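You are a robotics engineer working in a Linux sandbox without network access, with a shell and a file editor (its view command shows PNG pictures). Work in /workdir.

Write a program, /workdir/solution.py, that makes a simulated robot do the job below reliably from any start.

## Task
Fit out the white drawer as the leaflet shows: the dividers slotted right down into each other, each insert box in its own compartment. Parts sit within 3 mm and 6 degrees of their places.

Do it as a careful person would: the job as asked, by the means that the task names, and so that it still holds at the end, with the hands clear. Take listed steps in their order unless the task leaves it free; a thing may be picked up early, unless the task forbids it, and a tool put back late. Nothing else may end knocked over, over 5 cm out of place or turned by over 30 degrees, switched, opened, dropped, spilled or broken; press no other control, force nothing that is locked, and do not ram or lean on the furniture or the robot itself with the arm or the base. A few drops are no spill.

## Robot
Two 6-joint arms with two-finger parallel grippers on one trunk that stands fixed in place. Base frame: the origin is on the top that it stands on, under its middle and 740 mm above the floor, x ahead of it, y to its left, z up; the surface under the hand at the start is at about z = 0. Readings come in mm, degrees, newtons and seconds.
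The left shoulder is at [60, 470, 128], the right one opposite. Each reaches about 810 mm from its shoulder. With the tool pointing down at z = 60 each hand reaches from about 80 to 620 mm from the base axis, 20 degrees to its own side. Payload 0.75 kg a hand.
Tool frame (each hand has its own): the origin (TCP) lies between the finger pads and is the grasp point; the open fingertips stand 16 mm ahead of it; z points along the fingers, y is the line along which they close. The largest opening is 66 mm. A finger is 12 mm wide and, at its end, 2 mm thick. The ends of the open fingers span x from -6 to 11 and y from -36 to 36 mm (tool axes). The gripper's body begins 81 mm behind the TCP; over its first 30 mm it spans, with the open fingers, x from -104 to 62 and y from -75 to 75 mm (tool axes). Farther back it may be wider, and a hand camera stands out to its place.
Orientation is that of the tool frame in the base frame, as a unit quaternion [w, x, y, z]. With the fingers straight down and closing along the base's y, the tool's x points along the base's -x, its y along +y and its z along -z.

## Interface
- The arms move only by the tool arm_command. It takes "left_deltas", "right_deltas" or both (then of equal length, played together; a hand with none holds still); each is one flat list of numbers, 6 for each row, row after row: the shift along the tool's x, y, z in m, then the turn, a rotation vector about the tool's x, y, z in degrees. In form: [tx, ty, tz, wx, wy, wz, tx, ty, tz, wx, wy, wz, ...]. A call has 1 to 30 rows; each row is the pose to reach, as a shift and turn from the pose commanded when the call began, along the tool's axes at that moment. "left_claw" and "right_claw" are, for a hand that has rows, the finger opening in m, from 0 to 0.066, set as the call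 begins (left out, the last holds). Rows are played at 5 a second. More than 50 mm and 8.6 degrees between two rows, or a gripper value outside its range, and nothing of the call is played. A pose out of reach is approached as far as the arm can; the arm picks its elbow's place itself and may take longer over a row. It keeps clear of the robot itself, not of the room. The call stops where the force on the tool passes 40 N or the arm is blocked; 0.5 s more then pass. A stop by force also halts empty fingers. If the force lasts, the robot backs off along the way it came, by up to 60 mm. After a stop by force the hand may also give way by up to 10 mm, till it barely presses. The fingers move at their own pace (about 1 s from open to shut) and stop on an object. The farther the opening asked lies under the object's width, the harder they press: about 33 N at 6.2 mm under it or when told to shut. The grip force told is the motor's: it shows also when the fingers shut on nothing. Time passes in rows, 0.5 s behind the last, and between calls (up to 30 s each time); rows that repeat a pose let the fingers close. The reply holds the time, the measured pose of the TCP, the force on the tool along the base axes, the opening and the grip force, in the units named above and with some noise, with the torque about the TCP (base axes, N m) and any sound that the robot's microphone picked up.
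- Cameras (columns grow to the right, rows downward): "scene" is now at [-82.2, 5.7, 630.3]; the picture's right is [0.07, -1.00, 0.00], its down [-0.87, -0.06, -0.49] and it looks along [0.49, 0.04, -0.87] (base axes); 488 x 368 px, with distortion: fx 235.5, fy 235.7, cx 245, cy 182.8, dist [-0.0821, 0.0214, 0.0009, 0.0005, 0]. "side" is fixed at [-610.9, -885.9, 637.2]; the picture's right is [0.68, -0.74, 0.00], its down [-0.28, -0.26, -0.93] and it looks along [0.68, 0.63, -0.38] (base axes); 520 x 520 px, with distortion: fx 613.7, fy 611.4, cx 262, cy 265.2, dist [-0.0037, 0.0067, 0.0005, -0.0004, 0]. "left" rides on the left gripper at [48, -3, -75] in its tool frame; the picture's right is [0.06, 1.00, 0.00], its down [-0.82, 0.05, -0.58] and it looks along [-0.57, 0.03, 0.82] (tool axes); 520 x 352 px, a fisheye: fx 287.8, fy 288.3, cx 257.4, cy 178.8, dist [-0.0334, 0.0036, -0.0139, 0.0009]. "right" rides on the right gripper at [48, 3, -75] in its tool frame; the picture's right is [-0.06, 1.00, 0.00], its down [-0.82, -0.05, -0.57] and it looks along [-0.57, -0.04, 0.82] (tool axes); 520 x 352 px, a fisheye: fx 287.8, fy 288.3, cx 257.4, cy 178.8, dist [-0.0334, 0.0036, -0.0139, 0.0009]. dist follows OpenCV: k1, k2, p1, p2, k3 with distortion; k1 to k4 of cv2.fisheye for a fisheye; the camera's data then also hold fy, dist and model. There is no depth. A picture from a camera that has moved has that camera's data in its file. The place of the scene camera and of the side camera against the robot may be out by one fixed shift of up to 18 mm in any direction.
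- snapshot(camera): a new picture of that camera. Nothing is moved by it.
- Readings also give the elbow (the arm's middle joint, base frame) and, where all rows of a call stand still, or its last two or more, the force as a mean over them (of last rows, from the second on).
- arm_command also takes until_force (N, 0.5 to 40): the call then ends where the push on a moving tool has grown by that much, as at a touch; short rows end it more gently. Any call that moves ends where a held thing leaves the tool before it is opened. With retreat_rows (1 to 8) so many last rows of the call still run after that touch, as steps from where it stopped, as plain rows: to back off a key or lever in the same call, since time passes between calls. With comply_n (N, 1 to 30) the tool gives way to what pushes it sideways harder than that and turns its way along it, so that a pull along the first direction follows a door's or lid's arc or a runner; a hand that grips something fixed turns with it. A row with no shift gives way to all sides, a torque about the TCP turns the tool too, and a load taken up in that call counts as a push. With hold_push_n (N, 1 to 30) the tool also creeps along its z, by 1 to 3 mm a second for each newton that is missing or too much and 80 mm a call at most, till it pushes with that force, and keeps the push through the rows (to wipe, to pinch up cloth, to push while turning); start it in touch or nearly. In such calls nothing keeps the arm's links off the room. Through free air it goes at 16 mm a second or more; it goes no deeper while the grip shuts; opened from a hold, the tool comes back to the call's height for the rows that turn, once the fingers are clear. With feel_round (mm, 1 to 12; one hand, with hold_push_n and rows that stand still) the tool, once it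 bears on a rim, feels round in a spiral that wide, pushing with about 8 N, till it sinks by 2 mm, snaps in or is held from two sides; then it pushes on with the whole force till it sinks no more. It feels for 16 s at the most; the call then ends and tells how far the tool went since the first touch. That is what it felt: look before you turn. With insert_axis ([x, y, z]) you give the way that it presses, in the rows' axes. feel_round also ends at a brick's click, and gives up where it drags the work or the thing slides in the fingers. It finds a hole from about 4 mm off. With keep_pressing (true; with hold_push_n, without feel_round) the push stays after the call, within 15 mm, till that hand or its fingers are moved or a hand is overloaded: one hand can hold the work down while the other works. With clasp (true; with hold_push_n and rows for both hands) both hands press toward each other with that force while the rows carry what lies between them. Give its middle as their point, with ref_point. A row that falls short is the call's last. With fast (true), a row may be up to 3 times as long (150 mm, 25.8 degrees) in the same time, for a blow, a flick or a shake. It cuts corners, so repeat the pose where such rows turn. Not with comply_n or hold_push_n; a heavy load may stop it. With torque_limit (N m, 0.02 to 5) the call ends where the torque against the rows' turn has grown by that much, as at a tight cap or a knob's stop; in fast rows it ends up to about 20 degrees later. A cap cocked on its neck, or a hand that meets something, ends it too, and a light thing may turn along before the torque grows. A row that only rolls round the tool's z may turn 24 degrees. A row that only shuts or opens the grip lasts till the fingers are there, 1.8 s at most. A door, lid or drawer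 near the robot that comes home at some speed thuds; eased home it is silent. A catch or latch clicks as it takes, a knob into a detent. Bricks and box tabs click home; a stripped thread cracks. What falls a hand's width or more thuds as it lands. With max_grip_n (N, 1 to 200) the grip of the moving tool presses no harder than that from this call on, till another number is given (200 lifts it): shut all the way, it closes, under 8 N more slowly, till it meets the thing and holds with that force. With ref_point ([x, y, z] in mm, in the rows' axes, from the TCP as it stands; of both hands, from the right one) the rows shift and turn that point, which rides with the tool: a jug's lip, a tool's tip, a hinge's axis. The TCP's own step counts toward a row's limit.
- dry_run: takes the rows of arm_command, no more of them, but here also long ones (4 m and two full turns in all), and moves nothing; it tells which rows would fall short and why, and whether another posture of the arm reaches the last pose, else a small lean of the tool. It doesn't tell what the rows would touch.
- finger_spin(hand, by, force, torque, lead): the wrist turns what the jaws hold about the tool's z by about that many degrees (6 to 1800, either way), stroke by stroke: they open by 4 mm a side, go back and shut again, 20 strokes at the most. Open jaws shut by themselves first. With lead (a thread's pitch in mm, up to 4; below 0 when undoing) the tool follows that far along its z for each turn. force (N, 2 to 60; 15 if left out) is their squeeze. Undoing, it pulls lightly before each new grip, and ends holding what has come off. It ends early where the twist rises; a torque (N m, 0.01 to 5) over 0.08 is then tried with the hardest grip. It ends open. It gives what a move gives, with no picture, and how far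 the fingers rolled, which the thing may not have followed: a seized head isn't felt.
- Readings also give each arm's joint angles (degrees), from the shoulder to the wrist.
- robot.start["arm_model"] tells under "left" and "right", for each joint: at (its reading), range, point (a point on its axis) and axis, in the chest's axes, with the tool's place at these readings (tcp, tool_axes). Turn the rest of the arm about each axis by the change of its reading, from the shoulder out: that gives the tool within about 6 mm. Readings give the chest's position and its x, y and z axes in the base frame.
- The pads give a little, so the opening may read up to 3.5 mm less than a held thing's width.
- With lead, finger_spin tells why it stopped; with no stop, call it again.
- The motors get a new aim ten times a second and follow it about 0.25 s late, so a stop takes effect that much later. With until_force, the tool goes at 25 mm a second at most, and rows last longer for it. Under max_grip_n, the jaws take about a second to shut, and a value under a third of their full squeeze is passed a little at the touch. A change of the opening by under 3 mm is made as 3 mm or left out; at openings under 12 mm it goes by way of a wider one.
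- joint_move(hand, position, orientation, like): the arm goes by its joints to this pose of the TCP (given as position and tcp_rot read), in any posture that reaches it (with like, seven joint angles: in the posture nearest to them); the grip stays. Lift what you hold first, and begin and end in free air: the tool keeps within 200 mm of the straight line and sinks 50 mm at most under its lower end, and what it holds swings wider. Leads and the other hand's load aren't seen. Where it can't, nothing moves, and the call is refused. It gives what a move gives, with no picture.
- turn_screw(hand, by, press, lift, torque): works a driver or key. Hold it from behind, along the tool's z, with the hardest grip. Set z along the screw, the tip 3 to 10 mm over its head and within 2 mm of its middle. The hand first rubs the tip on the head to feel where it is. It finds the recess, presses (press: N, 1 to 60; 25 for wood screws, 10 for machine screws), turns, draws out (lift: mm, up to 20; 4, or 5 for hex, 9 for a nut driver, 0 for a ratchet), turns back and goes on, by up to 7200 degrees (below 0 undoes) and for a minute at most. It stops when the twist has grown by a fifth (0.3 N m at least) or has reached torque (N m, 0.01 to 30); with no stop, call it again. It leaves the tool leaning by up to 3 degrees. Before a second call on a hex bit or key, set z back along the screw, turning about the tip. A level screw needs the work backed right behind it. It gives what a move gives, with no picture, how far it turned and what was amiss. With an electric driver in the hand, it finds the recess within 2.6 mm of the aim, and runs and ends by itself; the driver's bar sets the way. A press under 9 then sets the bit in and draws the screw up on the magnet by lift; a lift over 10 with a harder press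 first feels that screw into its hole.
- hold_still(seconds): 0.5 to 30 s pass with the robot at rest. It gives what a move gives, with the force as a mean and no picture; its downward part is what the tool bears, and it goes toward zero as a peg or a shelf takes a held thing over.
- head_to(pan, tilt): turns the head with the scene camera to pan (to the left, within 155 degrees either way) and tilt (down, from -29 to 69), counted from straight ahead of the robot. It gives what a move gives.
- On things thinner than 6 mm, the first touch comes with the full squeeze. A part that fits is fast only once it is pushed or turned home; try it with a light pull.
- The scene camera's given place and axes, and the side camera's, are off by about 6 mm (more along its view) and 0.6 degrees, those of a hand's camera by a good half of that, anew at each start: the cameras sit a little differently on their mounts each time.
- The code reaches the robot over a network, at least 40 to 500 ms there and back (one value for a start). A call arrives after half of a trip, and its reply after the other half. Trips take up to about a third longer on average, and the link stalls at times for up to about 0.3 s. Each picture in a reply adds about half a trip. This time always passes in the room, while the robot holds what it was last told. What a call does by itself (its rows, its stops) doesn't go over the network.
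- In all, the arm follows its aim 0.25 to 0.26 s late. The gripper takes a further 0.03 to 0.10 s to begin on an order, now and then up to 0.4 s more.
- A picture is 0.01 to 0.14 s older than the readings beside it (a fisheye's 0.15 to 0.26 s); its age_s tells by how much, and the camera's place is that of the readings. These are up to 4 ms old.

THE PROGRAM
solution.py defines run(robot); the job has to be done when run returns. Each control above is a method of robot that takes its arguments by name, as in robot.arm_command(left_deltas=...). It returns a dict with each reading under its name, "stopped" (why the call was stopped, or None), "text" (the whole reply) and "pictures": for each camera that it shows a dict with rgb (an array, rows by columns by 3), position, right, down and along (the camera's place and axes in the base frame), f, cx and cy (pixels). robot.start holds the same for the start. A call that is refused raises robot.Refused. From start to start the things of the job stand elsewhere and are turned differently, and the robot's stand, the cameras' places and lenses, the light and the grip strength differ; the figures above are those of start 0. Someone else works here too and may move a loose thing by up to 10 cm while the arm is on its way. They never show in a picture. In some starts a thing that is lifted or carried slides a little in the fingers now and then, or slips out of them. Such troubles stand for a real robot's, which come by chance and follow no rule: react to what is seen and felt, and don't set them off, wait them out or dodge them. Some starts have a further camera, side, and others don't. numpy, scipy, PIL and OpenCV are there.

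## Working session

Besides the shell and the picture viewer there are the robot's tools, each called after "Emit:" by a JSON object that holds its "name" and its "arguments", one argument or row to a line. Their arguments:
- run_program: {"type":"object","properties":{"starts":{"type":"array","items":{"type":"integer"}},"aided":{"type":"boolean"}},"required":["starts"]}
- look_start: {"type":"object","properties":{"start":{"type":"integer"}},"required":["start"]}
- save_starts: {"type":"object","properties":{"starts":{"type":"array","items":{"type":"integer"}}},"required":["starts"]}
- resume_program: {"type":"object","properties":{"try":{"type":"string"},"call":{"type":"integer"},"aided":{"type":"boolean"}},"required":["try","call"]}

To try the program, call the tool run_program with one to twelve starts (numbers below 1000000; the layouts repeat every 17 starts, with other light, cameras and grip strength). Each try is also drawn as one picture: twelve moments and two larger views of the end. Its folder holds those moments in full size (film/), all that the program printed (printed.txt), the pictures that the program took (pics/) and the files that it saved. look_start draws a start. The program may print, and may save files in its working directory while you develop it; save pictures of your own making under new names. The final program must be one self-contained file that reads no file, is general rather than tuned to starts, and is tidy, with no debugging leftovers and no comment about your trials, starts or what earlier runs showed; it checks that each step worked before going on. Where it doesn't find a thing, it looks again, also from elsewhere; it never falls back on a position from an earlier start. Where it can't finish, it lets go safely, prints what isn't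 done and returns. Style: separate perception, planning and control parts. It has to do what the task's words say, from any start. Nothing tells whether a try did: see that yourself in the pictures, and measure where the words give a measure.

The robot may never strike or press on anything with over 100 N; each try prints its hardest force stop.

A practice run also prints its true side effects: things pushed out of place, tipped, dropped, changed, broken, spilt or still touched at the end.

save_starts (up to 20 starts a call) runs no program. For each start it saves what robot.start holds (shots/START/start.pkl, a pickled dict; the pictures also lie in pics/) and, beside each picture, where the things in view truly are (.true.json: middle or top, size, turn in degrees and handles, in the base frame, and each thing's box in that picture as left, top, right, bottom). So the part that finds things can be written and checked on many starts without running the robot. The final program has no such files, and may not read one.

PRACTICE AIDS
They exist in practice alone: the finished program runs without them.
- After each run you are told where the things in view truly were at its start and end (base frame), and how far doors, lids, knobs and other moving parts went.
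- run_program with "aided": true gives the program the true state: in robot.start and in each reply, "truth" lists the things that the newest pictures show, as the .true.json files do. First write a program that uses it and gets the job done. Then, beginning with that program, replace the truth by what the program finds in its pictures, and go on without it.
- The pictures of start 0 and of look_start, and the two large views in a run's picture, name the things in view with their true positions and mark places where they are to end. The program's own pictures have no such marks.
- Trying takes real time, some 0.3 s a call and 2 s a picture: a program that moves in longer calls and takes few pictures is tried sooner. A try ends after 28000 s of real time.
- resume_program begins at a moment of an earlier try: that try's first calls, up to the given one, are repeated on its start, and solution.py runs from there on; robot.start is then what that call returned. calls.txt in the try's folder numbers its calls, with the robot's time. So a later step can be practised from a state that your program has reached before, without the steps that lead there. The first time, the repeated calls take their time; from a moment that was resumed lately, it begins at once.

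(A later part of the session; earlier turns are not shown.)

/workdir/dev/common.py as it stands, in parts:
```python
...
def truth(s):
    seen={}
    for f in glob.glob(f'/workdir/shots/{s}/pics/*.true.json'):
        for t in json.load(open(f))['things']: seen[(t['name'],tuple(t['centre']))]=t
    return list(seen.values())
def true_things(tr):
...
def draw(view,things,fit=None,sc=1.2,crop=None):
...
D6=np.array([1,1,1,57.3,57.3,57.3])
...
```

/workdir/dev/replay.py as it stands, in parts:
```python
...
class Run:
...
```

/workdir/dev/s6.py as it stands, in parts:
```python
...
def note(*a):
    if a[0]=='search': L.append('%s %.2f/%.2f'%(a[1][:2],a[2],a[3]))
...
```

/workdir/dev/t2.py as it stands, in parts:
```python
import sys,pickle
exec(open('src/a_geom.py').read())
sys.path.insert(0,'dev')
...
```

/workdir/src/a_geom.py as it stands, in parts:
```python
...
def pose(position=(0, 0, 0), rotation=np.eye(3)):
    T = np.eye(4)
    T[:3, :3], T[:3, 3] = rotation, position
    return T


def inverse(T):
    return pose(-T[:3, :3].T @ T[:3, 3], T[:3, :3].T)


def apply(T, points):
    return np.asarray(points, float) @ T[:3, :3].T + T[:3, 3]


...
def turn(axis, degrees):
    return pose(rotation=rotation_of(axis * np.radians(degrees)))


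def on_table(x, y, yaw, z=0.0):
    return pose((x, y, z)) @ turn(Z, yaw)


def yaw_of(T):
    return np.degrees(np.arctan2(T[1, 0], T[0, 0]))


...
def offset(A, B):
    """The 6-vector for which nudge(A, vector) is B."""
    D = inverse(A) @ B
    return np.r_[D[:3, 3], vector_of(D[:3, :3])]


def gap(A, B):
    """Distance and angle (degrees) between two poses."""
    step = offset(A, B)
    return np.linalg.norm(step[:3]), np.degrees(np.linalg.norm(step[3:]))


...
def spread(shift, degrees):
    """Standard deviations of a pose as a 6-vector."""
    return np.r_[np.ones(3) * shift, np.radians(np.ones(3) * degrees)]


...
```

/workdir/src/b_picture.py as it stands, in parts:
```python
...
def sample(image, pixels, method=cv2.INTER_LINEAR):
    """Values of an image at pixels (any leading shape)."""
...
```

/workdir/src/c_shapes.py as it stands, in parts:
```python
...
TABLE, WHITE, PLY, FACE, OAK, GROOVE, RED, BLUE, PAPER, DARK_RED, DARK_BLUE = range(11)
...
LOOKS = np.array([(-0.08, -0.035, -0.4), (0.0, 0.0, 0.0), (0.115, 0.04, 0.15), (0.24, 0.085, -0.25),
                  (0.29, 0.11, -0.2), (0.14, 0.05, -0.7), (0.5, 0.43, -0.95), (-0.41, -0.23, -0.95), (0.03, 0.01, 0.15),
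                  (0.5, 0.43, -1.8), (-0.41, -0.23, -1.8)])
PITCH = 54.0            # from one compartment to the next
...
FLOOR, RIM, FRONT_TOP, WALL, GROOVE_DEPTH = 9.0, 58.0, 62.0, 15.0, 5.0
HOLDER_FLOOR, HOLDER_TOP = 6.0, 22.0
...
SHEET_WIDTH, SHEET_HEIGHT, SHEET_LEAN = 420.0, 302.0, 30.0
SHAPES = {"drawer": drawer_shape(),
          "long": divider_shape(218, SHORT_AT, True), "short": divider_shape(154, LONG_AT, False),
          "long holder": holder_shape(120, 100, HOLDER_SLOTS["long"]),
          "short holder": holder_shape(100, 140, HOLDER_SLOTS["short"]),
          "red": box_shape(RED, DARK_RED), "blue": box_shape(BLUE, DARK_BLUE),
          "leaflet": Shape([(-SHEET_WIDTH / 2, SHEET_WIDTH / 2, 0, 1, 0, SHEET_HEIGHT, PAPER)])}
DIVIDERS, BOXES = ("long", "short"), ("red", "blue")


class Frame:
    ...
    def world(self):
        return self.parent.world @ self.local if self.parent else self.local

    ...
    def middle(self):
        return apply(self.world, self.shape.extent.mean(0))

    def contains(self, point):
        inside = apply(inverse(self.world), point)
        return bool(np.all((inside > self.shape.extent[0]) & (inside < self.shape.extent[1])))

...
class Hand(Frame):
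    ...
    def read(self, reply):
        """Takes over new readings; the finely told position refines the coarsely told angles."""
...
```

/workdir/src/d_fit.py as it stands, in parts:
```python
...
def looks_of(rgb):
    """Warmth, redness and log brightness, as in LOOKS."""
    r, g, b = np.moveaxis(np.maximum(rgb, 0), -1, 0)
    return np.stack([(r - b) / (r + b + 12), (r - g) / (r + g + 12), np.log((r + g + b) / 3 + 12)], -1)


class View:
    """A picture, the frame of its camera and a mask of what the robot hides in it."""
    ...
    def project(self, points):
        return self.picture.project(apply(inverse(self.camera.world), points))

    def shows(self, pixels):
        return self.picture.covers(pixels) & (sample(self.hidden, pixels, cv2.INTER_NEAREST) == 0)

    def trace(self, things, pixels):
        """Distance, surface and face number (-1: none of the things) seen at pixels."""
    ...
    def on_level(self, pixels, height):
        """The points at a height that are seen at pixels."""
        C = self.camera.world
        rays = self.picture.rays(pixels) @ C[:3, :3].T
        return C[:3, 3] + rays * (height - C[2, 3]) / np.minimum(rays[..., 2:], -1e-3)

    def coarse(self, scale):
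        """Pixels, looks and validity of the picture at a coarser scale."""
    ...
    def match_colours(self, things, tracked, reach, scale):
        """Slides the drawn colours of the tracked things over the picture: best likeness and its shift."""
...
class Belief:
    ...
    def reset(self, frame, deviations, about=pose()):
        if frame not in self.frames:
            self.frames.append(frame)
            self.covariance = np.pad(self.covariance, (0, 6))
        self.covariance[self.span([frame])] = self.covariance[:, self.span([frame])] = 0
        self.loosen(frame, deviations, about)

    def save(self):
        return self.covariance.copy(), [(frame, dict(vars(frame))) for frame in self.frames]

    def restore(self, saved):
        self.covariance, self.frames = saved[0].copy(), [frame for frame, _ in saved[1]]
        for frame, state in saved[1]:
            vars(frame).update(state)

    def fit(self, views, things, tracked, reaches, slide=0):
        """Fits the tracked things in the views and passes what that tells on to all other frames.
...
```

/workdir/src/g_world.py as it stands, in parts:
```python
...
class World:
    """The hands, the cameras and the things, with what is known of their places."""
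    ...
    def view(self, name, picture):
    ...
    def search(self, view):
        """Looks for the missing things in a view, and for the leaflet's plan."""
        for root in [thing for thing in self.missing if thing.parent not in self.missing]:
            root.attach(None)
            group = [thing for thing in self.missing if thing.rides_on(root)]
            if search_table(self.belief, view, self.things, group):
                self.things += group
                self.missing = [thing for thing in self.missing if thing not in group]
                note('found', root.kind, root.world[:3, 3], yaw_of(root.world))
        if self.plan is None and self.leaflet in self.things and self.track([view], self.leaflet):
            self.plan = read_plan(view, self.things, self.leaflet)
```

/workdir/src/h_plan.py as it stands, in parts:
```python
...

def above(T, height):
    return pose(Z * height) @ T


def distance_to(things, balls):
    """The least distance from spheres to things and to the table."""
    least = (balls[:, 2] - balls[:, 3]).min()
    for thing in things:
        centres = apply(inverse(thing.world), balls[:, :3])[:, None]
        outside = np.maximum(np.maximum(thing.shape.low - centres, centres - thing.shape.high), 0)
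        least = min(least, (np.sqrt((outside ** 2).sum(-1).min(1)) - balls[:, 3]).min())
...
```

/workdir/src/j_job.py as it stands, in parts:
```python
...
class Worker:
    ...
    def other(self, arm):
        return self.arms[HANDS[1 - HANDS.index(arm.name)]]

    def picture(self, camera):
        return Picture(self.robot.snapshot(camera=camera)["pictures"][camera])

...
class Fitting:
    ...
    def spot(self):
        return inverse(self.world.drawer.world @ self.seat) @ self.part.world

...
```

```bash
cd /workdir && cat dev/mock.py dev/replay.py dev/s6.py dev/sum.py dev/p1.py dev/lay.py dev/common.py dev/r1.py; ls runs shots; python dev/lay.py | head -40
```

```text
exec(open('/workdir/dev/common.py').read())
import traceback
_D6=D6; LOG=[]
def note(*a): LOG.append(' '.join(map(str,a)))
class Mock:
    class Refused(Exception): pass
    def __init__(s,n):
        s.start=start(n); s.W=World(s.start); s.q={h:s.W.hands[h].motors for h in HANDS}; s.w={h:66 for h in HANDS}; s.t=0; s.n=0
    def arm_command(s,**k):
        s.n+=1
        for h in HANDS:
            if h+'_deltas' in k:
                c=s.W.hands[h].chain; rows=np.reshape(k[h+'_deltas'],(-1,6)); T=c.forward(s.q[h]); s.t+=len(rows)*.2+1
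                P=[T]+[nudge(T,np.r_[x[:3]*1000,np.radians(x[3:])]) for x in rows]
                g=np.max(list(map(gap,P,P[1:])),0); assert g[0]<50 and g[1]<8.6 and len(rows)<=30,g
                s.q[h]=c.solve(P[-1])
                if h+'_claw' in k: s.w[h]=k[h+'_claw']*1000 or (45 if k.get('max_grip_n',200)<100 else 4.8)
        r={'stopped':None}
        for h in HANDS:
            r[h+'_joint angles']=np.insert(np.degrees(s.q[h]),2,0); r[h+'_position']=s.W.hands[h].chain.forward(s.q[h])[:3,3]; r[h+'_width']=s.w[h]; r[h+'_ft_force']=[0,0,0]
        return r
Play.lag=lambda s,q,d:np.zeros(6)
Worker.look=lambda s,*a,**k:None
def cal(s):
    for n,a in s.arms.items():
        s.world.cameras[n]=Frame(inverse(a.hand.world)@Picture(s.robot.start['pictures'][n]).given,a.hand); a.travel(parking(a.hand))
Worker.calibrate=cal
def sur(s):
    if not s.world.things:
        s.world.things=true_things(truth(N))
        for t in s.world.things: s.world.belief.reset(t,spread(1,1))
    w=s.world; w.missing=[]; w.drawer,=w.of_kind('drawer'); w.plan={'red':[(-81,-54),(81,54)],'blue':[(27,-54),(-27,0)]}
Worker.survey=sur
if __name__=='__main__':
  for N in map(int,sys.argv[1:]) if sys.argv[1:] else range(17):
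    R=Mock(N); LOG.clear(); t0=time.time()
    try: run(R)
    except Exception: print(LOG[-1],traceback.format_exc(limit=-2)[-400:])
    print(N,'t %.0f calls %d real %.0f'%(R.t,R.n,time.time()-t0),'lookouts',''.join('-' if 'None' in l else '+' for l in LOG if 'lookout' in l))
exec(open('/workdir/dev/common.py').read())
class Run:
    def __init__(s,d): s.d=d; s.R=pickle.load(open(d+'/rec.pkl','rb')); s.rec=s.R['rec']
    def picture(s,name,number):
        data=dict(s.R['calls'][number-1][2]['pictures'][name])
        k=[i for i,c in enumerate(s.R['calls']) if c[2].get('pictures')].index(number-1)
        fs=[f for f in sorted(glob.glob(s.d+'/pics/*.png'),key=lambda f:int(f.split('/')[-1].split('_')[0])) if int(f.split('/')[-1].split('_')[0])>0]
        assert fs[k].endswith(name+'.png'),(fs[k],name)
        data['rgb']=cv2.imread(fs[k])[...,::-1]; return Picture(data)
    def world(s,i,after=False):
        r=s.rec[i]; st=r['state']; W=World(s.R['start']); fr=[]
        FS=r['after'] if after else st['frames']
        for f in FS:
            if 'name' in f: x=W.hands[f['name']]; x.motors,x.error,x.opening,x.local=f['motors'],f['error'],f['opening'],f['local']
            else: x=Frame(f['local'],None,f['kind'])
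            fr.append(x)
        for x,f in zip(fr,FS): x.parent=None if f['parent'] is None else fr[f['parent']]
        W.cameras=dict(zip(st['cams'],fr[2:])); W.things=[x for x in fr if x.kind]
        W.belief.frames=[fr[k] if k is not None else Frame(pose()) for k in st['bf']]; W.belief.covariance=st['cov'].copy()
        return W,[W.view(n,s.picture(n,k)) for n,k in r['pics']],fr[r['focus']] if r['focus'] is not None else None
exec(open('/workdir/dev/replay.py').read())
L=[]
def note(*a):
    if a[0]=='search': L.append('%s %.2f/%.2f'%(a[1][:2],a[2],a[3]))
for d in sys.argv[1:]:
    R=Run(d); W=World(R.R['start']); n=[i for i,c in enumerate(R.R['calls']) if 'scene' in c[2].get('pictures',{})][0]
    W.read([c[2] for c in R.R['calls'][:n] if c[0]=='arm_command'][-1]); L.clear(); t0=time.time()
    W.search(W.view('scene',R.picture('scene',n+1)))
    print(d[-9:],*L,W.plan=={'red':[(-81,-54),(81,54)],'blue':[(27,-54),(-27,0)]},len(W.missing),round(time.time()-t0))
import sys,re,glob
for d in sys.argv[1:]:
    print('##',d); cur=''
    for l in open(d+'/log.txt'):
        m=re.match(r'\[(\d+) (\d+)s\] *(.*)',l)
        if not m: continue
        c,t,x=m.groups(); nums=lambda x:[float(v) for v in re.findall(r'-?\d+\.?\d*',x)]
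        if x.startswith('=== '):
            if cur: print(cur)
            w=x.split(); n=nums(x); cur='[%s %ss] %s %s'%(c,t,w[2],w[3][0].upper())+(' s%d l%d:'%(max(abs(n[0]),abs(n[1])),n[3]) if w[1]=='FIT' else ' '+w[1])
        elif x.startswith('approach'): cur+='a'
        elif x.startswith('inch'): cur+='.'
        elif x.startswith('lined'): cur+='|'
        elif x.startswith('at '):
            n=nums(x)
            if n[0]<51.5: cur+=' %d'%round(n[0]) + ('/%d'%round(n[1]) if n[1]-n[0]>1.5 else '')
        elif x.startswith('wiggle'): cur+=' w'
        elif x.startswith('RELEASED'): cur+=' => '+' '.join('%.1f'%v for v in nums(x)[2:])
        elif x.startswith(('HARDLY','NOTSEEN')): cur+=' <%s%s %s>'%(x[0],x.split()[1],' '.join(a[1:]+'/'+b[1:] for a,b in re.findall(r'sup (\S+) all (\S+)',x)))
        elif x.startswith(('STOP','TROUBLE','!')): cur+=' {'+c+' '+x[:150]+'}'
        elif x.startswith('END'): cur+=' END %ss real %s'%(t,x.split()[-1])
    print(cur)
exec(open('/workdir/dev/common.py').read())
SEATS={'long':[pose((0,y,FLOOR)) for y in LONG_AT],'short':[on_table(x,0,90,FLOOR) for x in SHORT_AT],'red':[pose((-81,-54,8)),pose((81,54,8))],'blue':[pose((27,-54,8)),pose((-27,0,8))]}
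for s in range(17):
    W=World(start(s)); W.things=true_things(truth(s)); D,=W.of_kind('drawer'); L=[];t0=time.time()
    for kind,seats in SEATS.items():
        seats=list(seats)
        while seats:
            parts=[t for t in W.of_kind(kind) if t.parent is not D]
            if not parts: L.append(kind+' unseen');break
            b=plan_transfer(W,parts,seats)
            if b is None: L.append(kind+' NONE!!!');break
            hand,part,grip,seat=b;c=0
            part.parent=D;part.local=seat;seats=[x for x in seats if gap(x,seat)[0]>1]
            g=grip@FINGERTIPS
            L.append('%s%s %.1f s%d t%d'%(kind[0],hand.name[0].upper(),c,round(g[:3,3]@unit(g[:3,0]*(1,1,0))),round(np.degrees(np.arcsin(g[2,0])))))
    print(s,' | '.join(L),round(time.time()-t0,1))
exec(open('/workdir/dev/common.py').read())
for s in range(17):
    print(s,' | '.join('%s %d,%d,%d'%(t.kind[:1]+t.kind[-1:],*t.world[:2,3],yaw_of(t.world)) for t in sorted(true_things(truth(s)),key=lambda t:t.kind) if t.kind not in DIVIDERS), 'side' in start(s)['pictures'])
import sys,pickle,glob,json,time
for f in sorted(glob.glob('/workdir/src/*.py')): exec(compile(open(f).read(),f,'exec'))
sys.path.insert(0,'/workdir/dev')
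from mont import mont
np.set_printoptions(suppress=True,precision=2,linewidth=200)
def reading(r,h):
    q=r[h+'_tcp_rot']
    return pose(np.array(r[h+'_position'],float), Rotation.from_quat([q[1],q[2],q[3],q[0]]).as_matrix())
def start(s): return pickle.load(open(f'/workdir/shots/{s}/start.pkl','rb'))
def truth(s):
    seen={}
    for f in glob.glob(f'/workdir/shots/{s}/pics/*.true.json'):
        for t in json.load(open(f))['things']: seen[(t['name'],tuple(t['centre']))]=t
    return list(seen.values())
def true_things(tr):
    out=[]
    for t in tr:
        n=t['name'];x,y,z=t['centre'];T=on_table(x,y,t['yaw'])
        if 'drawer' in n: out.append(Frame(T@pose((0,8,0)),kind='drawer'))
        elif 'divider' in n: out.append(Frame(T@pose((0,0,6)),kind=n.split()[0]))
        elif 'box' in n: out.append(Frame(T,kind=n.split()[0]))
        elif 'leaflet' in n: out.append(Frame(T@pose((0,-94,0))@turn(X,-30),kind='leaflet'))
        elif 'holder' in n: out.append(Frame(T,kind='short holder' if 'wide' in n else 'long holder'))
    for t in out:
        if t.kind in HOLDER_SLOTS:
            H=[o for o in out if o.kind==t.kind+' holder'][0]
            t.attach(H); t.local=pose((0,min(HOLDER_SLOTS[t.kind],key=lambda y:abs(y-t.local[1,3])),6))
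    return out
def draw(view,things,fit=None,sc=1.2,crop=None):
    im=np.clip(view.picture.rgb[...,::-1],0,255).astype(np.uint8)
    im=cv2.resize(im,None,fx=sc,fy=sc,interpolation=cv2.INTER_CUBIC)
    cs,_=cv2.findContours(view.hidden,cv2.RETR_LIST,cv2.CHAIN_APPROX_SIMPLE)
    cv2.drawContours(im,[((c+.5)*sc).astype(np.int32) for c in cs],-1,(255,128,0),1)
    def dot(u,c): cv2.circle(im,tuple((((u+.5)*sc-.5)*16).astype(int)),14,c,-1,cv2.LINE_AA,4)
    if fit is None:
        p=probe_things(view,things,things,3)
        if p:
            for u in p.pixels: dot(u,(255,0,255))
    else:
        o=0
        for p in fit.probes:
            if p.view is view:
                for u,m,c in zip(p.pixels,fit.matched[o:],p.contrast): dot(u,((0,200,0) if m else (0,0,255)) if c else ((200,200,0) if m else (200,0,200)))
            o+=len(p.pixels)
    return im
D6=np.array([1,1,1,57.3,57.3,57.3])

def note(*a): pass
def note_fit(*a): pass
exec(open('/workdir/dev/replay.py').read())
FITS=[]
def note_fit(fit,focus,blur): FITS.append((fit,fit.support(focus),fit.support(),blur))
World.CLEARLY_SEEN=0
runs=[Run(d) for d in glob.glob('runs/010_*')]
for gd,gb in ((0,0),(.45,.7),(.65,1.0),(.85,1.4)):
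    for k,s in SHAPES.items(): s.grain=gb if k in BOXES else gd
    out={}
    for R in runs:
        for i in range(0,len(R.rec),3):
            W,views,f=R.world(i); FITS.clear(); held=isinstance(f.parent,Hand)
            if held and f.kind in DIVIDERS and i%4: continue
            W.track(views,f)
            out.setdefault((f.kind if f.kind not in BOXES else 'box',held),[]).append(FITS[0][1])
    print(gd,gb,*['%s%s %.2f %.2f %.2f |'%(k[0],'*'*k[1],*np.quantile(v,(0,.15,.5))) for k,v in sorted(out.items())])
runs:
002_start0
003_start0
004_start0
005_start17
005_start20
005_start25
005_start28
005_start30
005_start32
006_start0
007_start0
007_start11
007_start6
008_start0
008_start11
008_start6
009_start13
009_start16
009_start6
009_start8
010_start13
010_start2
010_start6
010_start8
011_start0
011_start1
011_start10
011_start12
011_start14
011_start15
011_start3
011_start4
011_start5
011_start7
011_start8
011_start9

shots:
0
1
10
11
12
13
14
15
16
2
3
4
5
6
7
8
9
0 be 516,-387,123 | be 394,210,0 | dr 239,20,-96 | lt 455,0,-90 | lr 269,336,-66 | rd 451,290,143 | rd 340,-191,-115 | sr 202,-246,-75 True
1 be 488,-373,137 | be 409,98,-176 | dr 298,-99,-95 | lt 504,-92,-91 | lr 227,178,-58 | rd 403,313,133 | rd 377,-285,49 | sr 227,-345,-84 True
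2 be 340,-206,-160 | be 427,252,157 | dr 283,51,-106 | lt 511,33,-90 | lr 271,362,-70 | rd 461,346,-173 | rd 455,-126,75 | sr 201,-206,-124 True
3 be 479,-281,-38 | be 532,311,-9 | dr 296,34,-99 | lt 439,9,-89 | lr 229,382,-87 | rd 362,256,-55 | rd 352,-171,-76 | sr 208,-220,-94 True
4 be 431,-251,-173 | be 399,279,-110 | dr 307,84,-94 | lt 505,100,-90 | lr 219,373,-109 | rd 406,361,44 | rd 437,-103,58 | sr 278,-176,-67 True
5 be 399,-396,-73 | be 531,313,-164 | dr 296,15,-88 | lt 494,-3,-92 | lr 237,285,-121 | rd 375,299,41 | rd 405,-242,-122 | sr 178,-250,-64 True
6 be 513,-346,-94 | be 411,215,97 | dr 253,-9,-5 | lt 455,-50,-90 | lr 225,238,-55 | rd 364,315,-38 | rd 401,-293,93 | sr 227,-280,-117 True
7 be 442,-344,13 | be 425,98,176 | dr 287,-2,-91 | lt 507,8,-91 | lr 272,309,-70 | rd 464,280,-163 | rd 398,-216,-79 | sr 172,-264,-117 True
8 be 413,-334,-153 | be 375,245,-128 | dr 278,-4,-174 | lt 508,-13,-89 | lr 270,309,-84 | rd 560,280,-52 | rd 398,-171,-104 | sr 227,-289,-84 True
9 be 470,-259,-135 | be 381,289,-82 | dr 300,87,-89 | lt 505,49,-90 | lr 243,346,-110 | rd 530,378,3 | rd 391,-143,63 | sr 225,-209,-64 True
10 be 381,-441,36 | be 328,166,118 | dr 296,-53,-89 | lt 427,-102,-90 | lr 204,259,-92 | rd 317,272,-93 | rd 349,-309,-91 | sr 177,-296,-67 True
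11 be 500,-247,-47 | be 409,295,-87 | dr 375,45,-93 | lt 505,49,-90 | lr 204,324,-106 | rd 446,369,-51 | rd 428,-144,-111 | sr 252,-196,-84 True
12 be 488,-337,-87 | be 407,200,-64 | dr 284,21,93 | lt 462,-6,-91 | lr 253,302,-69 | rd 393,329,108 | rd 355,-223,25 | sr 230,-292,-102 True
13 be 446,-392,-88 | be 399,167,-64 | dr 300,-50,-90 | lt 510,-92,-89 | lr 208,248,-91 | rd 322,292,21 | rd 439,-137,-113 | sr 186,-271,-108 True
14 be 449,-342,160 | be 366,153,66 | dr 267,-47,-88 | lt 439,-64,-94 | lr 187,250,-115 | rd 310,227,1 | rd 373,-237,114 | sr 234,-278,-83 True
15 be 430,-266,82 | be 344,138,-76 | dr 322,-36,88 | lt 455,0,-90 | lr 229,267,-72 | rd 481,274,-86 | rd 350,-227,-86 | sr 138,-274,-96 True
16 be 385,-361,89 | be 376,181,131 | dr 256,11,4 | lt 457,-70,-89 | lr 212,242,-56 | rd 352,271,164 | rd 337,-277,29 | sr 198,-247,-108 True
```

View /workdir/start0/pics/000_scene.png

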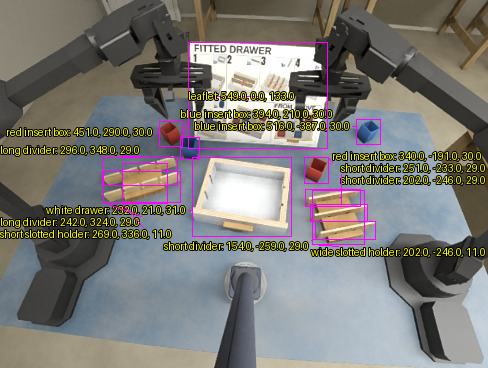

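```bash
cd /workdir && mkdir -p old && cp -r src old/src_011 && cat > src/f_survey.py <<'EOF'


# ======================================================================
# Perception: finding things on the table and reading the leaflet
# ======================================================================

STANDING = np.array([1, 1, 0.002, 0.002, 0.002, 1])      # what may vary of a thing that stands on a level top
PLAN_CENTRE, PLAN_SCALE = np.array([126.3, 0, 69.7]), 0.514      # the plan from above, on the leaflet
COMPARTMENTS = [(PITCH * (column - 1.5), PITCH * (row - 1)) for row in range(3) for column in range(4)]


def resting(kind, roll, level=0.0):
    """The pose of a part that is rolled about its x axis and rests on a level, with its middle over the origin."""
    rolled = turn(X, roll) @ pose(-SHAPES[kind].extent.mean(0))
    return above(rolled, level - apply(rolled, SHAPES[kind].corners)[:, 2].min())


def stances(kind, fallen):
    """The ways in which a thing may stand or, if it has fallen, lie; and the turns worth trying."""
    if fallen:
        step = 30 if kind in BOXES else 15
        return ([resting(kind, roll, level) for level in (3, HOLDER_TOP, RIM) for roll in (0, 90, 30, 60, 120, 150, 180)],
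                range(0, 360, step))
    if kind == "leaflet":
        return [turn(X, -SHEET_LEAN)], range(-135, -44, 15)
    return [pose()], range(0, 90, 30) if kind in BOXES else range(0, 360 if kind == "drawer" else 180, 15)


def explained(view, things):
    """Mask of the pixels that show known things, but for the leaflet's foot: things may stand before that."""
    pixels = view.coarse(2)[0]
    distance, surface, _ = view.trace(things, pixels)
    low = distance > np.linalg.norm(view.on_level(pixels, 15.0) - view.camera.world[:3, 3], axis=-1)
    mask = np.isfinite(distance) & ~((surface == PAPER) & low)
    return cv2.dilate(cv2.resize(mask.astype(np.uint8), tuple(view.picture.size)), np.ones((3, 3), np.uint8))


def likely_poses(view, others, group, fallen):
    """The poses of group[0], all over the table, in which the group's colours match a view best."""
    root, things = group[0], others + group
    postures, yaws = stances(root.kind, fallen)
    scale = 2 if root.kind in PARTS and not view.picture.fisheye else 4
    rest = View(view.picture, view.camera, view.hidden | explained(view, others))

    def slid(spot, seen, drawn, reach, scale):
        x, y, yaw, posture = spot
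        root.local = on_table(x, y, yaw) @ postures[posture]
        likeness, shift = seen.match_colours(drawn, group, reach, scale)
        dx, dy, _ = view.on_level(view.project(root.middle) + shift, root.middle[2]) - root.middle
        taken = any(other.contains(root.middle + (dx, dy, 0)) for other in others if other.kind == root.kind)
        return 0.0 if taken else likeness, (x + dx, y + dy, yaw, posture)

    def leading(tries, count, terms=4):
        kept = []
        for _, new in sorted(tries, reverse=True):
            if all(new[2:terms] != old[2:] or np.hypot(new[0] - old[0], new[1] - old[1]) > 30 for old in kept[:count]):
                kept.append(new[:terms])
        return kept[:count]

    def all_ways(places):
        return [(x, y, yaw, posture) for x, y in places for yaw in yaws for posture in range(len(postures))]

    places = [(x, y) for x, y, _ in view.on_level(view.coarse(72)[0], 30.0).reshape(-1, 3) if 20 < x < 750 and abs(y) < 620]
    seen, drawn = (view, things) if fallen else (rest, group)
    places = leading([slid(spot, seen, drawn, 48, scale) for spot in all_ways(places) if spot[3] < 2], 4 if fallen else 8, 2)
    spots = leading([slid(spot, view, things, 24, scale) for spot in all_ways(places)], 40 if fallen else 12)
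    spots = leading([slid((x, y, yaw + turned * yaws.step / 3, posture), view, things, 8, scale // 2)
                     for x, y, yaw, posture in spots for turned in (-1, 0, 1)], 20 if fallen else 6)
    return [on_table(x, y, yaw) @ postures[posture] for x, y, yaw, posture in spots]


def search_table(belief, views, others, group, fallen=False):
    """Looks for group[0], with what rides on it, and leaves it at its likeliest place. Tells whether it is there."""
    root, things = group[0], others + group
    start, results = belief.save(), []
    for candidate in [root.local] + likely_poses(views[0], others, group, fallen):
        belief.restore(start)
        root.local = candidate
        doubt = spread(8, (12, 8, 8)) if fallen else spread(8, 10 if root.kind in BOXES else 5) * STANDING
        belief.reset(root, doubt, inverse(candidate) @ on_table(*root.middle[:2], yaw_of(candidate), root.middle[2]))
        support = belief.fit(views, things, group, (14, 10, 6, 3, 3) if views[0].picture.fisheye else (6, 3, 3)).support()
        likeness = np.mean([view.match_colours(things, group, 0, 1)[0] for view in views])
        results.append((support * likeness, support, root.local, belief.save()))
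    merit, support, place, best = max(results, key=lambda result: result[0])
    note('search', root.kind, merit, support)
    found = support > 0.78 and merit > (0.25 if root.kind == "leaflet" else 0.45)
    belief.restore(best if found else start)
    root.local = place
    return found


def read_plan(view, things, leaflet):
    """The compartments (x, y in the drawer) that the plan gives to each colour, or None if it can't be read."""
    patch = np.array(list(itertools.product((-5, 0, 5), [0], (-5, 0, 5))))
    centres = PLAN_CENTRE + PLAN_SCALE * np.insert(COMPARTMENTS, 1, 0, axis=1)
    pixels = view.project(apply(leaflet.world, centres[:, None] + patch))
    shown = view.shows(pixels) & (view.trace(things, pixels)[1] == PAPER)
    colours = looks_of(sample(view.picture.rgb, pixels))[..., :2]
    colours -= np.median(colours, (0, 1))
    plan = {}
    for kind, surface in zip(BOXES, (RED, BLUE)):
        share = colours @ LOOKS[surface, :2] / (LOOKS[surface, :2] ** 2).sum()
        votes = ((share > 0.35) & shown).sum(1)
        plan[kind] = [place for place, vote, seen in zip(COMPARTMENTS, votes, shown.sum(1)) if vote > seen / 2]
    return plan if all(len(places) == 2 for places in plan.values()) else None
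EOF
python - <<'EOF'
import re
def sub(f,a,b):
    s=open(f).read(); assert s.count(a)==1,(f,a,s.count(a)); open(f,'w').write(s.replace(a,b))
sub('src/h_plan.py','''def above(T, height):
    return pose(Z * height) @ T


''','')
sub('src/a_geom.py','''def yaw_of(T):''','''def above(T, height):
    return pose(Z * height) @ T


def backed(tool, distance):
    """A tool pose drawn back along the fingers."""
    return tool @ pose(-Z * distance)


def yaw_of(T):''')
sub('src/c_shapes.py','''DIVIDERS, BOXES = ("long", "short"), ("red", "blue")
''','''DIVIDERS, BOXES = ("long", "short"), ("red", "blue")
PARTS = DIVIDERS + BOXES        # in the order of the leaflet's steps
''')
sub('src/g_world.py','search_table(self.belief, view, self','search_table(self.belief, [view], self')
EOF
cat > dev/ed.py <<'EOF'
def sub(f,a,b):
    import glob
    f=glob.glob('/workdir/src/'+f+'*')[0] if len(f)==1 else f
    s=open(f).read(); assert s.count(a)==1,(f,a,s.count(a)); open(f,'w').write(s.replace(a,b))
EOF
(python dev/s6.py runs/011_start{0,1,3,4,5,7,8,9} > /tmp/a.txt &  python dev/s6.py runs/011_start1? runs/010_* > /tmp/b.txt; wait; cat /tmp/a.txt /tmp/b.txt)
```

```text
11_start0 dr 0.82/0.99 le 0.59/0.99 lo 0.90/0.99 sh 0.86/0.98 re 0.85/0.96 bl 0.79/0.96 re 0.84/0.96 bl 0.81/0.96 True 0 22
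11_start1 dr 0.82/0.99 le 0.61/0.99 lo 0.92/0.99 sh 0.87/0.99 re 0.86/0.97 bl 0.80/0.96 re 0.85/0.96 bl 0.78/0.96 True 0 23
11_start3 dr 0.80/0.99 le 0.44/0.99 lo 0.91/0.99 sh 0.87/0.96 re 0.85/0.97 bl 0.78/0.96 re 0.83/0.96 bl 0.78/0.96 True 0 21
11_start4 dr 0.84/0.99 le 0.43/0.97 lo 0.90/0.98 sh 0.88/0.99 re 0.85/0.96 bl 0.81/0.96 re 0.84/0.96 bl 0.77/0.95 True 0 21
11_start5 dr 0.80/0.99 le 0.53/0.99 lo 0.84/0.94 sh 0.87/0.98 re 0.85/0.96 bl 0.80/0.96 re 0.84/0.97 bl 0.79/0.95 True 0 17
11_start7 dr 0.79/0.98 le 0.21/0.34 lo 0.91/0.99 sh 0.87/0.98 re 0.84/0.96 bl 0.80/0.96 re 0.82/0.96 bl 0.65/0.88 False 1 18
11_start8 dr 0.80/0.99 le 0.56/0.99 lo 0.89/0.99 sh 0.86/0.99 re 0.85/0.97 bl 0.80/0.96 re 0.84/0.96 bl 0.78/0.96 True 0 21
11_start9 dr 0.84/0.99 le 0.59/0.98 lo 0.89/0.98 sh 0.88/0.98 re 0.86/0.96 bl 0.78/0.96 re 0.86/0.96 bl 0.78/0.93 True 0 21
1_start10 dr 0.77/0.99 le 0.12/0.25 lo 0.90/0.98 sh 0.88/0.99 re 0.86/0.96 bl 0.80/0.96 re 0.83/0.97 bl 0.80/0.97 False 1 23
1_start12 dr 0.83/0.99 le 0.58/0.91 lo 0.92/0.99 sh 0.89/0.99 re 0.87/0.96 bl 0.80/0.97 re 0.85/0.97 bl 0.80/0.97 False 0 29
1_start14 dr 0.83/0.99 le 0.43/0.97 lo 0.89/0.98 sh 0.89/0.98 re 0.86/0.97 bl 0.78/0.96 re 0.84/0.97 bl 0.76/0.97 True 0 27
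1_start15 dr 0.12/0.20 le 0.55/0.98 lo 0.91/0.98 sh 0.87/0.99 re 0.84/0.96 bl 0.66/0.80 re 0.84/0.96 bl 0.78/0.97 True 1 23
0_start13 dr 0.71/0.97 le 0.44/0.96 lo 0.91/0.99 sh 0.86/0.97 re 0.86/0.96 bl 0.81/0.97 re 0.83/0.94 bl 0.81/0.96 True 0 19
10_start2 dr 0.81/0.99 le 0.40/0.97 lo 0.89/0.97 sh 0.88/0.99 re 0.84/0.97 bl 0.78/0.96 re 0.81/0.96 bl 0.76/0.96 True 0 21
10_start6 dr 0.81/0.98 le 0.43/0.99 lo 0.92/0.99 sh 0.88/0.98 re 0.82/0.93 bl 0.78/0.96 re 0.82/0.96 bl 0.78/0.96 True 0 21
10_start8 dr 0.80/0.99 le 0.56/0.99 lo 0.89/0.99 sh 0.86/0.99 re 0.85/0.97 bl 0.80/0.96 re 0.84/0.96 bl 0.78/0.96 True 0 20
```

```bash
cd /workdir && cat > dev/s7.py <<'EOF'
exec(open('/workdir/dev/replay.py').read())
ims=[]
for d,kind in (('7','leaflet'),('10','leaflet'),('15','drawer'),('12','leaflet')):
    R=Run('runs/011_start'+d); W=World(R.R['start']); n=[i for i,c in enumerate(R.R['calls']) if 'scene' in c[2].get('pictures',{})][0]
    W.read([c[2] for c in R.R['calls'][:n] if c[0]=='arm_command'][-1])
    v=W.view('scene',R.picture('scene',n+1))
    T={t.kind:t for t in true_things(truth(int(d)))}
    root=W.drawer; others=[]
    if kind=='leaflet':
        search_table(W.belief,[v],[],[W.drawer]); root=W.leaflet; others=[W.drawer]
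    P=likely_poses(v,others,[root],False)
    print(d,'true',T[kind].world[:2,3],yaw_of(T[kind].world))
    for p in P[:3]:
        root.local=p; print('  ',p[:2,3],round(yaw_of(p)),v.match_colours(others+[root],[root],0,2))
    root.local=T[kind].world; print('  at truth',v.match_colours(others+[root],[root],8,2),v.match_colours(others+[root],[root],48,4))
    rest=View(v.picture,v.camera,v.hidden|explained(v,others)); print('  rest',rest.match_colours([root],[root],48,4))
    ims.append(draw(v,others+[root],sc=1.0))
cv2.imwrite('view/m.png',np.vstack([np.hstack(ims[:2]),np.hstack(ims[2:])]))
print(v.on_level(v.coarse(72)[0], 30.0).reshape(-1, 3)[:,:2].round().tolist())
EOF
python dev/s7.py
```

```text
7 true [507.01   8.64] -91.0
   [1040.82 1022.63] -80 (np.float32(0.6923327), array([0, 0]))
   [1040.94 1022.76] -70 (np.float32(0.7101048), array([0, 0]))
   [1039.26 1012.5 ] -65 (np.float32(0.7086921), array([0, 0]))
  at truth (np.float32(0.48514575), array([ 0, -2])) (np.float32(0.5509475), array([ 0, -4]))
  rest (np.float32(0.5509475), array([ 0, -4]))
10 true [ 427. -102.] -90.0
   [133.96 651.16] -80 (np.float32(0.52999324), array([0, 0]))
   [145.54 650.59] -85 (np.float32(0.5297853), array([0, 0]))
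   [128.26 642.89] -75 (np.float32(0.5142111), array([0, 0]))
  at truth (np.float32(0.45941994), array([ 0, -2])) (np.float32(0.5949205), array([ 0, -4]))
  rest (np.float32(0.5933597), array([ 0, -4]))
15 true [322.   -36.72] 88.0
   [353.29 752.92] 180 (np.float32(0.7277123), array([0, 0]))
   [348.28 782.13] 90 (np.float32(0.7063215), array([0, 0]))
   [341.91 778.47] -90 (np.float32(0.6824134), array([0, 0]))
  at truth (np.float32(0.65948194), array([-2, -4])) (np.float32(0.55776817), array([-4, -4]))
  rest (np.float32(0.55776817), array([-4, -4]))
12 true [462.01  -6.36] -91.0
   [141.06 661.7 ] -80 (np.float32(0.5172122), array([0, 0]))
   [130.77 649.52] -75 (np.float32(0.49938053), array([0, 0]))
   [474.83   2.2 ] -90 (np.float32(0.47821414), array([0, 0]))
  at truth (np.float32(0.5182369), array([-2, -2])) (np.float32(0.57540023), array([-4, -4]))
  rest (np.float32(0.5972456), array([-4, -4]))
[[1011.0, 977.0], [1010.0, 647.0], [1015.0, 339.0], [1031.0, 43.0], [1059.0, -255.0], [1099.0, -570.0], [565.0, 739.0], [573.0, 488.0], [583.0, 251.0], [596.0, 23.0], [614.0, -207.0], [636.0, -448.0], [286.0, 596.0], [299.0, 392.0], [311.0, 198.0], [323.0, 10.0], [335.0, -179.0], [348.0, -376.0], [92.0, 500.0], [106.0, 327.0], [119.0, 162.0], [130.0, 1.0], [139.0, -162.0], [147.0, -330.0], [-55.0, 431.0], [-40.0, 281.0], [-28.0, 136.0], [-18.0, -6.0], [-11.0, -150.0], [-6.0, -297.0]]
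```

View /workdir/view/m.png

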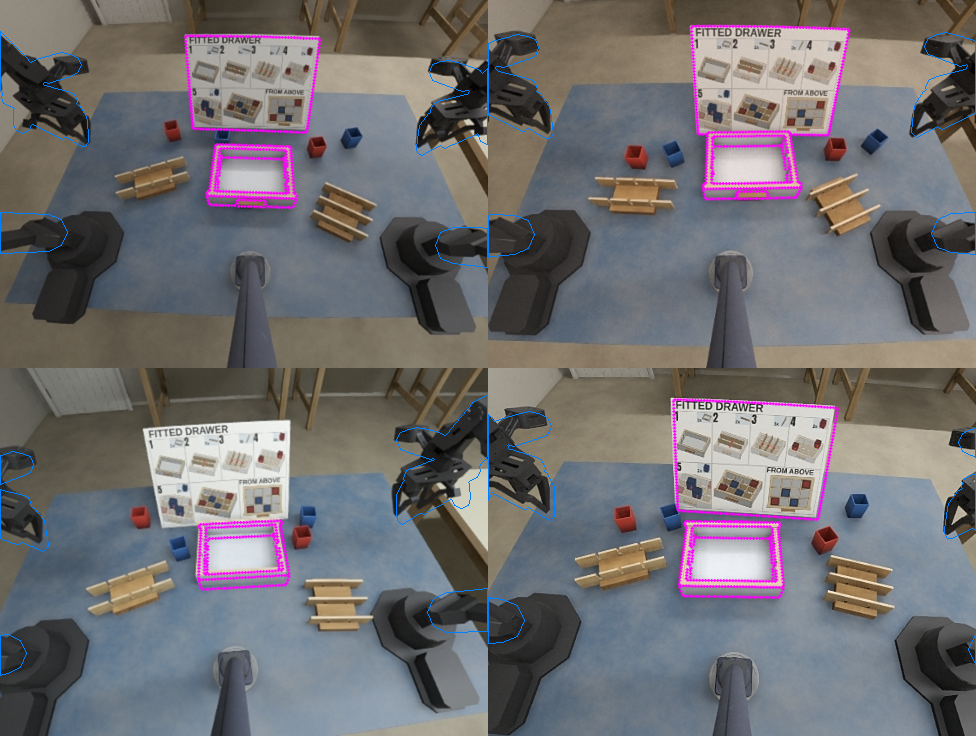

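```bash
cd /workdir && python - <<'EOF'
exec(open('dev/ed.py').read())
sub('f','''        return 0.0 if taken else likeness, (x + dx, y + dy, yaw, posture)''','''        return likeness * (in_reach(x + dx, y + dy) and not taken), (x + dx, y + dy, yaw, posture)''')
sub('f','''.reshape(-1, 3) if 20 < x < 750 and abs(y) < 620]''','''.reshape(-1, 3) if in_reach(x, y)]''')
sub('f','''def resting(''','''def in_reach(x, y):
    return 20 < x < 720 and abs(y) < 570


def resting(''')
EOF
(python dev/s6.py runs/011_start{0,1,3,4,5,7,8,9} > /tmp/a.txt &  python dev/s6.py runs/011_start1? runs/010_* > /tmp/b.txt; wait; cat /tmp/a.txt /tmp/b.txt)
```

```text
11_start0 dr 0.82/0.99 le 0.59/0.99 lo 0.90/0.99 sh 0.86/0.98 re 0.85/0.96 bl 0.79/0.96 re 0.84/0.96 bl 0.81/0.96 True 0 21
11_start1 dr 0.82/0.99 le 0.61/0.99 lo 0.92/0.99 sh 0.87/0.99 re 0.86/0.97 bl 0.80/0.96 re 0.85/0.97 bl 0.78/0.96 True 0 26
11_start3 dr 0.80/0.99 le 0.44/0.99 lo 0.91/0.99 sh 0.87/0.96 re 0.85/0.97 bl 0.79/0.96 re 0.83/0.96 bl 0.78/0.96 True 0 21
11_start4 dr 0.84/0.99 le 0.43/0.97 lo 0.90/0.98 sh 0.88/0.99 re 0.85/0.96 bl 0.81/0.96 re 0.84/0.96 bl 0.77/0.95 True 0 19
11_start5 dr 0.80/0.99 le 0.53/0.99 lo 0.84/0.94 sh 0.87/0.98 re 0.85/0.96 bl 0.80/0.96 re 0.84/0.97 bl 0.79/0.95 True 0 21
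11_start7 dr 0.79/0.98 le 0.38/0.99 lo 0.91/0.99 sh 0.87/0.97 re 0.84/0.96 bl 0.80/0.96 re 0.82/0.96 bl 0.71/0.92 True 0 23
11_start8 dr 0.80/0.99 le 0.56/0.99 lo 0.89/0.99 sh 0.86/0.99 re 0.85/0.97 bl 0.80/0.96 re 0.84/0.96 bl 0.78/0.96 True 0 24
11_start9 dr 0.84/0.99 le 0.59/0.98 lo 0.89/0.98 sh 0.88/0.98 re 0.86/0.96 bl 0.78/0.96 re 0.86/0.96 bl 0.78/0.93 True 0 19
1_start10 dr 0.77/0.99 le 0.35/0.99 lo 0.90/0.98 sh 0.87/0.99 re 0.86/0.97 bl 0.80/0.97 re 0.83/0.96 bl 0.80/0.96 True 0 24
1_start12 dr 0.83/0.99 le 0.58/0.91 lo 0.92/0.99 sh 0.89/0.99 re 0.87/0.96 bl 0.80/0.97 re 0.85/0.97 bl 0.80/0.97 False 0 28
1_start14 dr 0.83/0.99 le 0.43/0.97 lo 0.89/0.98 sh 0.89/0.98 re 0.86/0.97 bl 0.78/0.96 re 0.84/0.97 bl 0.76/0.97 True 0 26
1_start15 dr 0.68/0.96 le 0.60/0.99 lo 0.91/0.98 sh 0.87/0.99 re 0.84/0.96 bl 0.66/0.79 re 0.85/0.96 bl 0.77/0.96 True 0 25
0_start13 dr 0.71/0.97 le 0.44/0.96 lo 0.91/0.99 sh 0.86/0.97 re 0.86/0.96 bl 0.81/0.97 re 0.83/0.94 bl 0.81/0.96 True 0 24
10_start2 dr 0.81/0.99 le 0.40/0.97 lo 0.89/0.97 sh 0.88/0.99 re 0.84/0.97 bl 0.78/0.96 re 0.81/0.96 bl 0.76/0.96 True 0 24
10_start6 dr 0.81/0.98 le 0.43/0.99 lo 0.92/0.99 sh 0.88/0.98 re 0.82/0.93 bl 0.78/0.96 re 0.82/0.96 bl 0.78/0.96 True 0 20
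10_start8 dr 0.80/0.99 le 0.56/0.99 lo 0.89/0.99 sh 0.86/0.99 re 0.85/0.97 bl 0.80/0.96 re 0.84/0.96 bl 0.78/0.96 True 0 22
```

```bash
cd /workdir && cat > dev/s7.py <<'EOF'
exec(open('/workdir/dev/replay.py').read())
ims=[]
def note_fit(fit,focus,blur): print('fit',fit.support(focus),fit.support(),blur); global F; F=fit
for d in ('12','15'):
    R=Run('runs/011_start'+d); W=World(R.R['start']); n=[i for i,c in enumerate(R.R['calls']) if 'scene' in c[2].get('pictures',{})][0]
    W.read([c[2] for c in R.R['calls'][:n] if c[0]=='arm_command'][-1])
    v=W.view('scene',R.picture('scene',n+1))
    W.search(v); print(W.plan, W.leaflet.world[:3,3],yaw_of(W.leaflet.world), offset(v.picture.given,v.camera.world)*D6)
    im=draw(v,W.things,F,sc=2.5)
    centres = PLAN_CENTRE + PLAN_SCALE * np.insert(COMPARTMENTS, 1, 0, axis=1)
    for u in v.project(apply(W.leaflet.world,centres)): cv2.circle(im,tuple(((u+.5)*2.5).astype(int)),2,(0,255,255),-1)
    ims.append(im[50:550,330:900])
cv2.imwrite('view/m.png',np.hstack(ims))
EOF
python dev/s7.py
```

```text
fit 0.0 0.9946764295777388 4.686066823250287
fit 0.0 0.9946764295777388 4.686066823250287
fit 0.0 0.9946764295777388 4.686066823250287
None [-0.16  1.66 -0.  ] -1.383236219091148 [ 1.01 -0.72  2.06 -0.3   0.64 -0.79]
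fit 0.9854101702768076 0.9862871414790321 0.16400574022579212
{'red': [(-81.0, -54.0), (81.0, 54.0)], 'blue': [(27.0, -54.0), (-27.0, 0.0)]} [474.17   1.28   0.  ] -89.89492450029076 [  0.95 -16.7    9.54  -0.79   0.28  -0.07]
```

View /workdir/view/m.png

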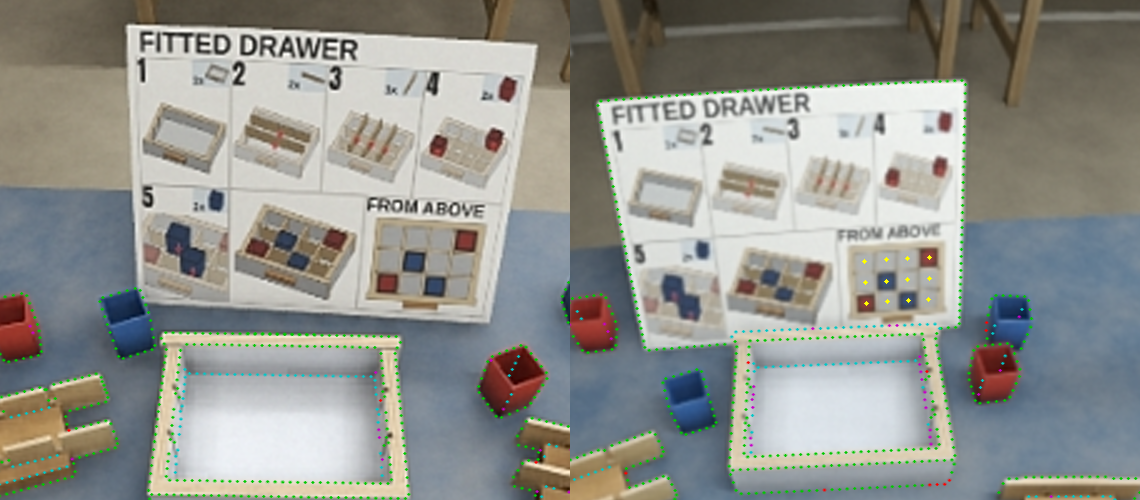

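```bash
cd /workdir && python - <<'EOF'
exec(open('dev/ed.py').read())
sub('f','''in [root.local] + likely_poses''','''in [root.local] * in_reach(*root.middle[:2]) + likely_poses''')
sub('f','''    return 20 < x < 720 and abs(y) < 570''','''    return bool(20 < x < 720 and abs(y) < 570)''')
sub('f','''    note('search', root.kind, merit, support)''','''    note('search', root.kind, merit, support, [(round(r[0], 2), round(r[1], 2), round(yaw_of(r[2]))) for r in sorted(results, key=lambda r: -r[0])[:7]])''')
EOF
cat > dev/s7.py <<'EOF'
exec(open('/workdir/dev/replay.py').read())
def note(*a): print(' '.join('%.2f/%.2f@%d'%x for x in a[4]),end=' ')
for d in sys.argv[1:]:
    R=Run(d); W=World(R.R['start']); n=[i for i,c in enumerate(R.R['calls']) if 'scene' in c[2].get('pictures',{})][0]
    W.read([c[2] for c in R.R['calls'][:n] if c[0]=='arm_command'][-1])
    v=W.view('scene',R.picture('scene',n+1))
    search_table(W.belief,[v],[],[W.drawer]); T={t.kind:t for t in true_things(truth(int(d.split('start')[1])))}
    print(d[-4:],np.round(gap(T['drawer'].world,W.drawer.world)))
EOF
python dev/s7.py runs/011_* runs/010_*
```

```text
0.82/0.99@-96 0.82/0.99@-96 0.82/0.99@-96 0.60/0.92@85 0.60/0.92@84 0.60/0.92@84 art0 [19.  0.]
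0.82/0.99@-95 0.82/0.99@-95 0.81/0.98@-95 0.81/0.98@-95 0.63/0.93@84 0.63/0.93@85 art1 [13.  0.]
0.77/0.99@-89 0.77/0.99@-89 0.77/0.99@-89 0.77/0.99@-89 0.53/0.94@91 0.53/0.94@91 rt10 [6. 0.]
0.83/0.99@93 0.83/0.99@93 0.83/0.99@93 0.83/0.99@93 0.45/0.79@-87 0.45/0.79@-87 rt12 [10.  0.]
0.83/0.99@-88 0.83/0.99@-88 0.83/0.99@-88 0.83/0.99@-88 0.61/0.92@92 0.60/0.92@92 rt14 [6. 0.]
0.68/0.96@88 0.68/0.96@88 0.68/0.96@88 0.67/0.95@88 0.38/0.78@-92 0.38/0.78@-92 rt15 [13.  0.]
0.80/0.99@-99 0.80/0.99@-99 0.80/0.99@-99 0.61/0.94@81 0.61/0.94@82 0.60/0.94@81 art3 [12.  0.]
0.84/0.99@-94 0.84/0.99@-94 0.84/0.99@-94 0.68/0.94@86 0.68/0.94@86 0.68/0.94@86 art4 [13.  0.]
0.80/0.99@-87 0.80/0.99@-87 0.80/0.99@-87 0.80/0.99@-87 0.61/0.95@93 0.61/0.95@93 art5 [7. 1.]
0.79/0.98@-90 0.79/0.98@-90 0.79/0.98@-90 0.60/0.93@89 0.60/0.93@90 0.60/0.93@90 art7 [9. 1.]
0.80/0.99@-173 0.80/0.99@-173 0.80/0.99@-173 0.80/0.99@-173 0.43/0.81@7 0.43/0.81@7 art8 [13.  1.]
0.84/0.99@-89 0.84/0.99@-89 0.84/0.99@-89 0.84/0.99@-89 0.67/0.94@92 0.66/0.92@91 art9 [14.  0.]
0.71/0.97@-90 0.71/0.97@-90 0.71/0.97@-90 0.71/0.97@-90 0.51/0.90@90 0.51/0.90@90 rt13 [2. 0.]
0.81/0.99@-106 0.81/0.99@-106 0.81/0.99@-106 0.81/0.99@-106 0.59/0.91@74 0.59/0.90@74 art2 [10.  0.]
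0.81/0.98@-5 0.80/0.98@-5 0.80/0.98@-5 0.48/0.81@175 0.48/0.81@175 0.48/0.81@175 art6 [16.  0.]
0.80/0.99@-173 0.80/0.99@-173 0.80/0.99@-173 0.80/0.99@-173 0.43/0.81@7 0.43/0.81@7 art8 [13.  1.]
```

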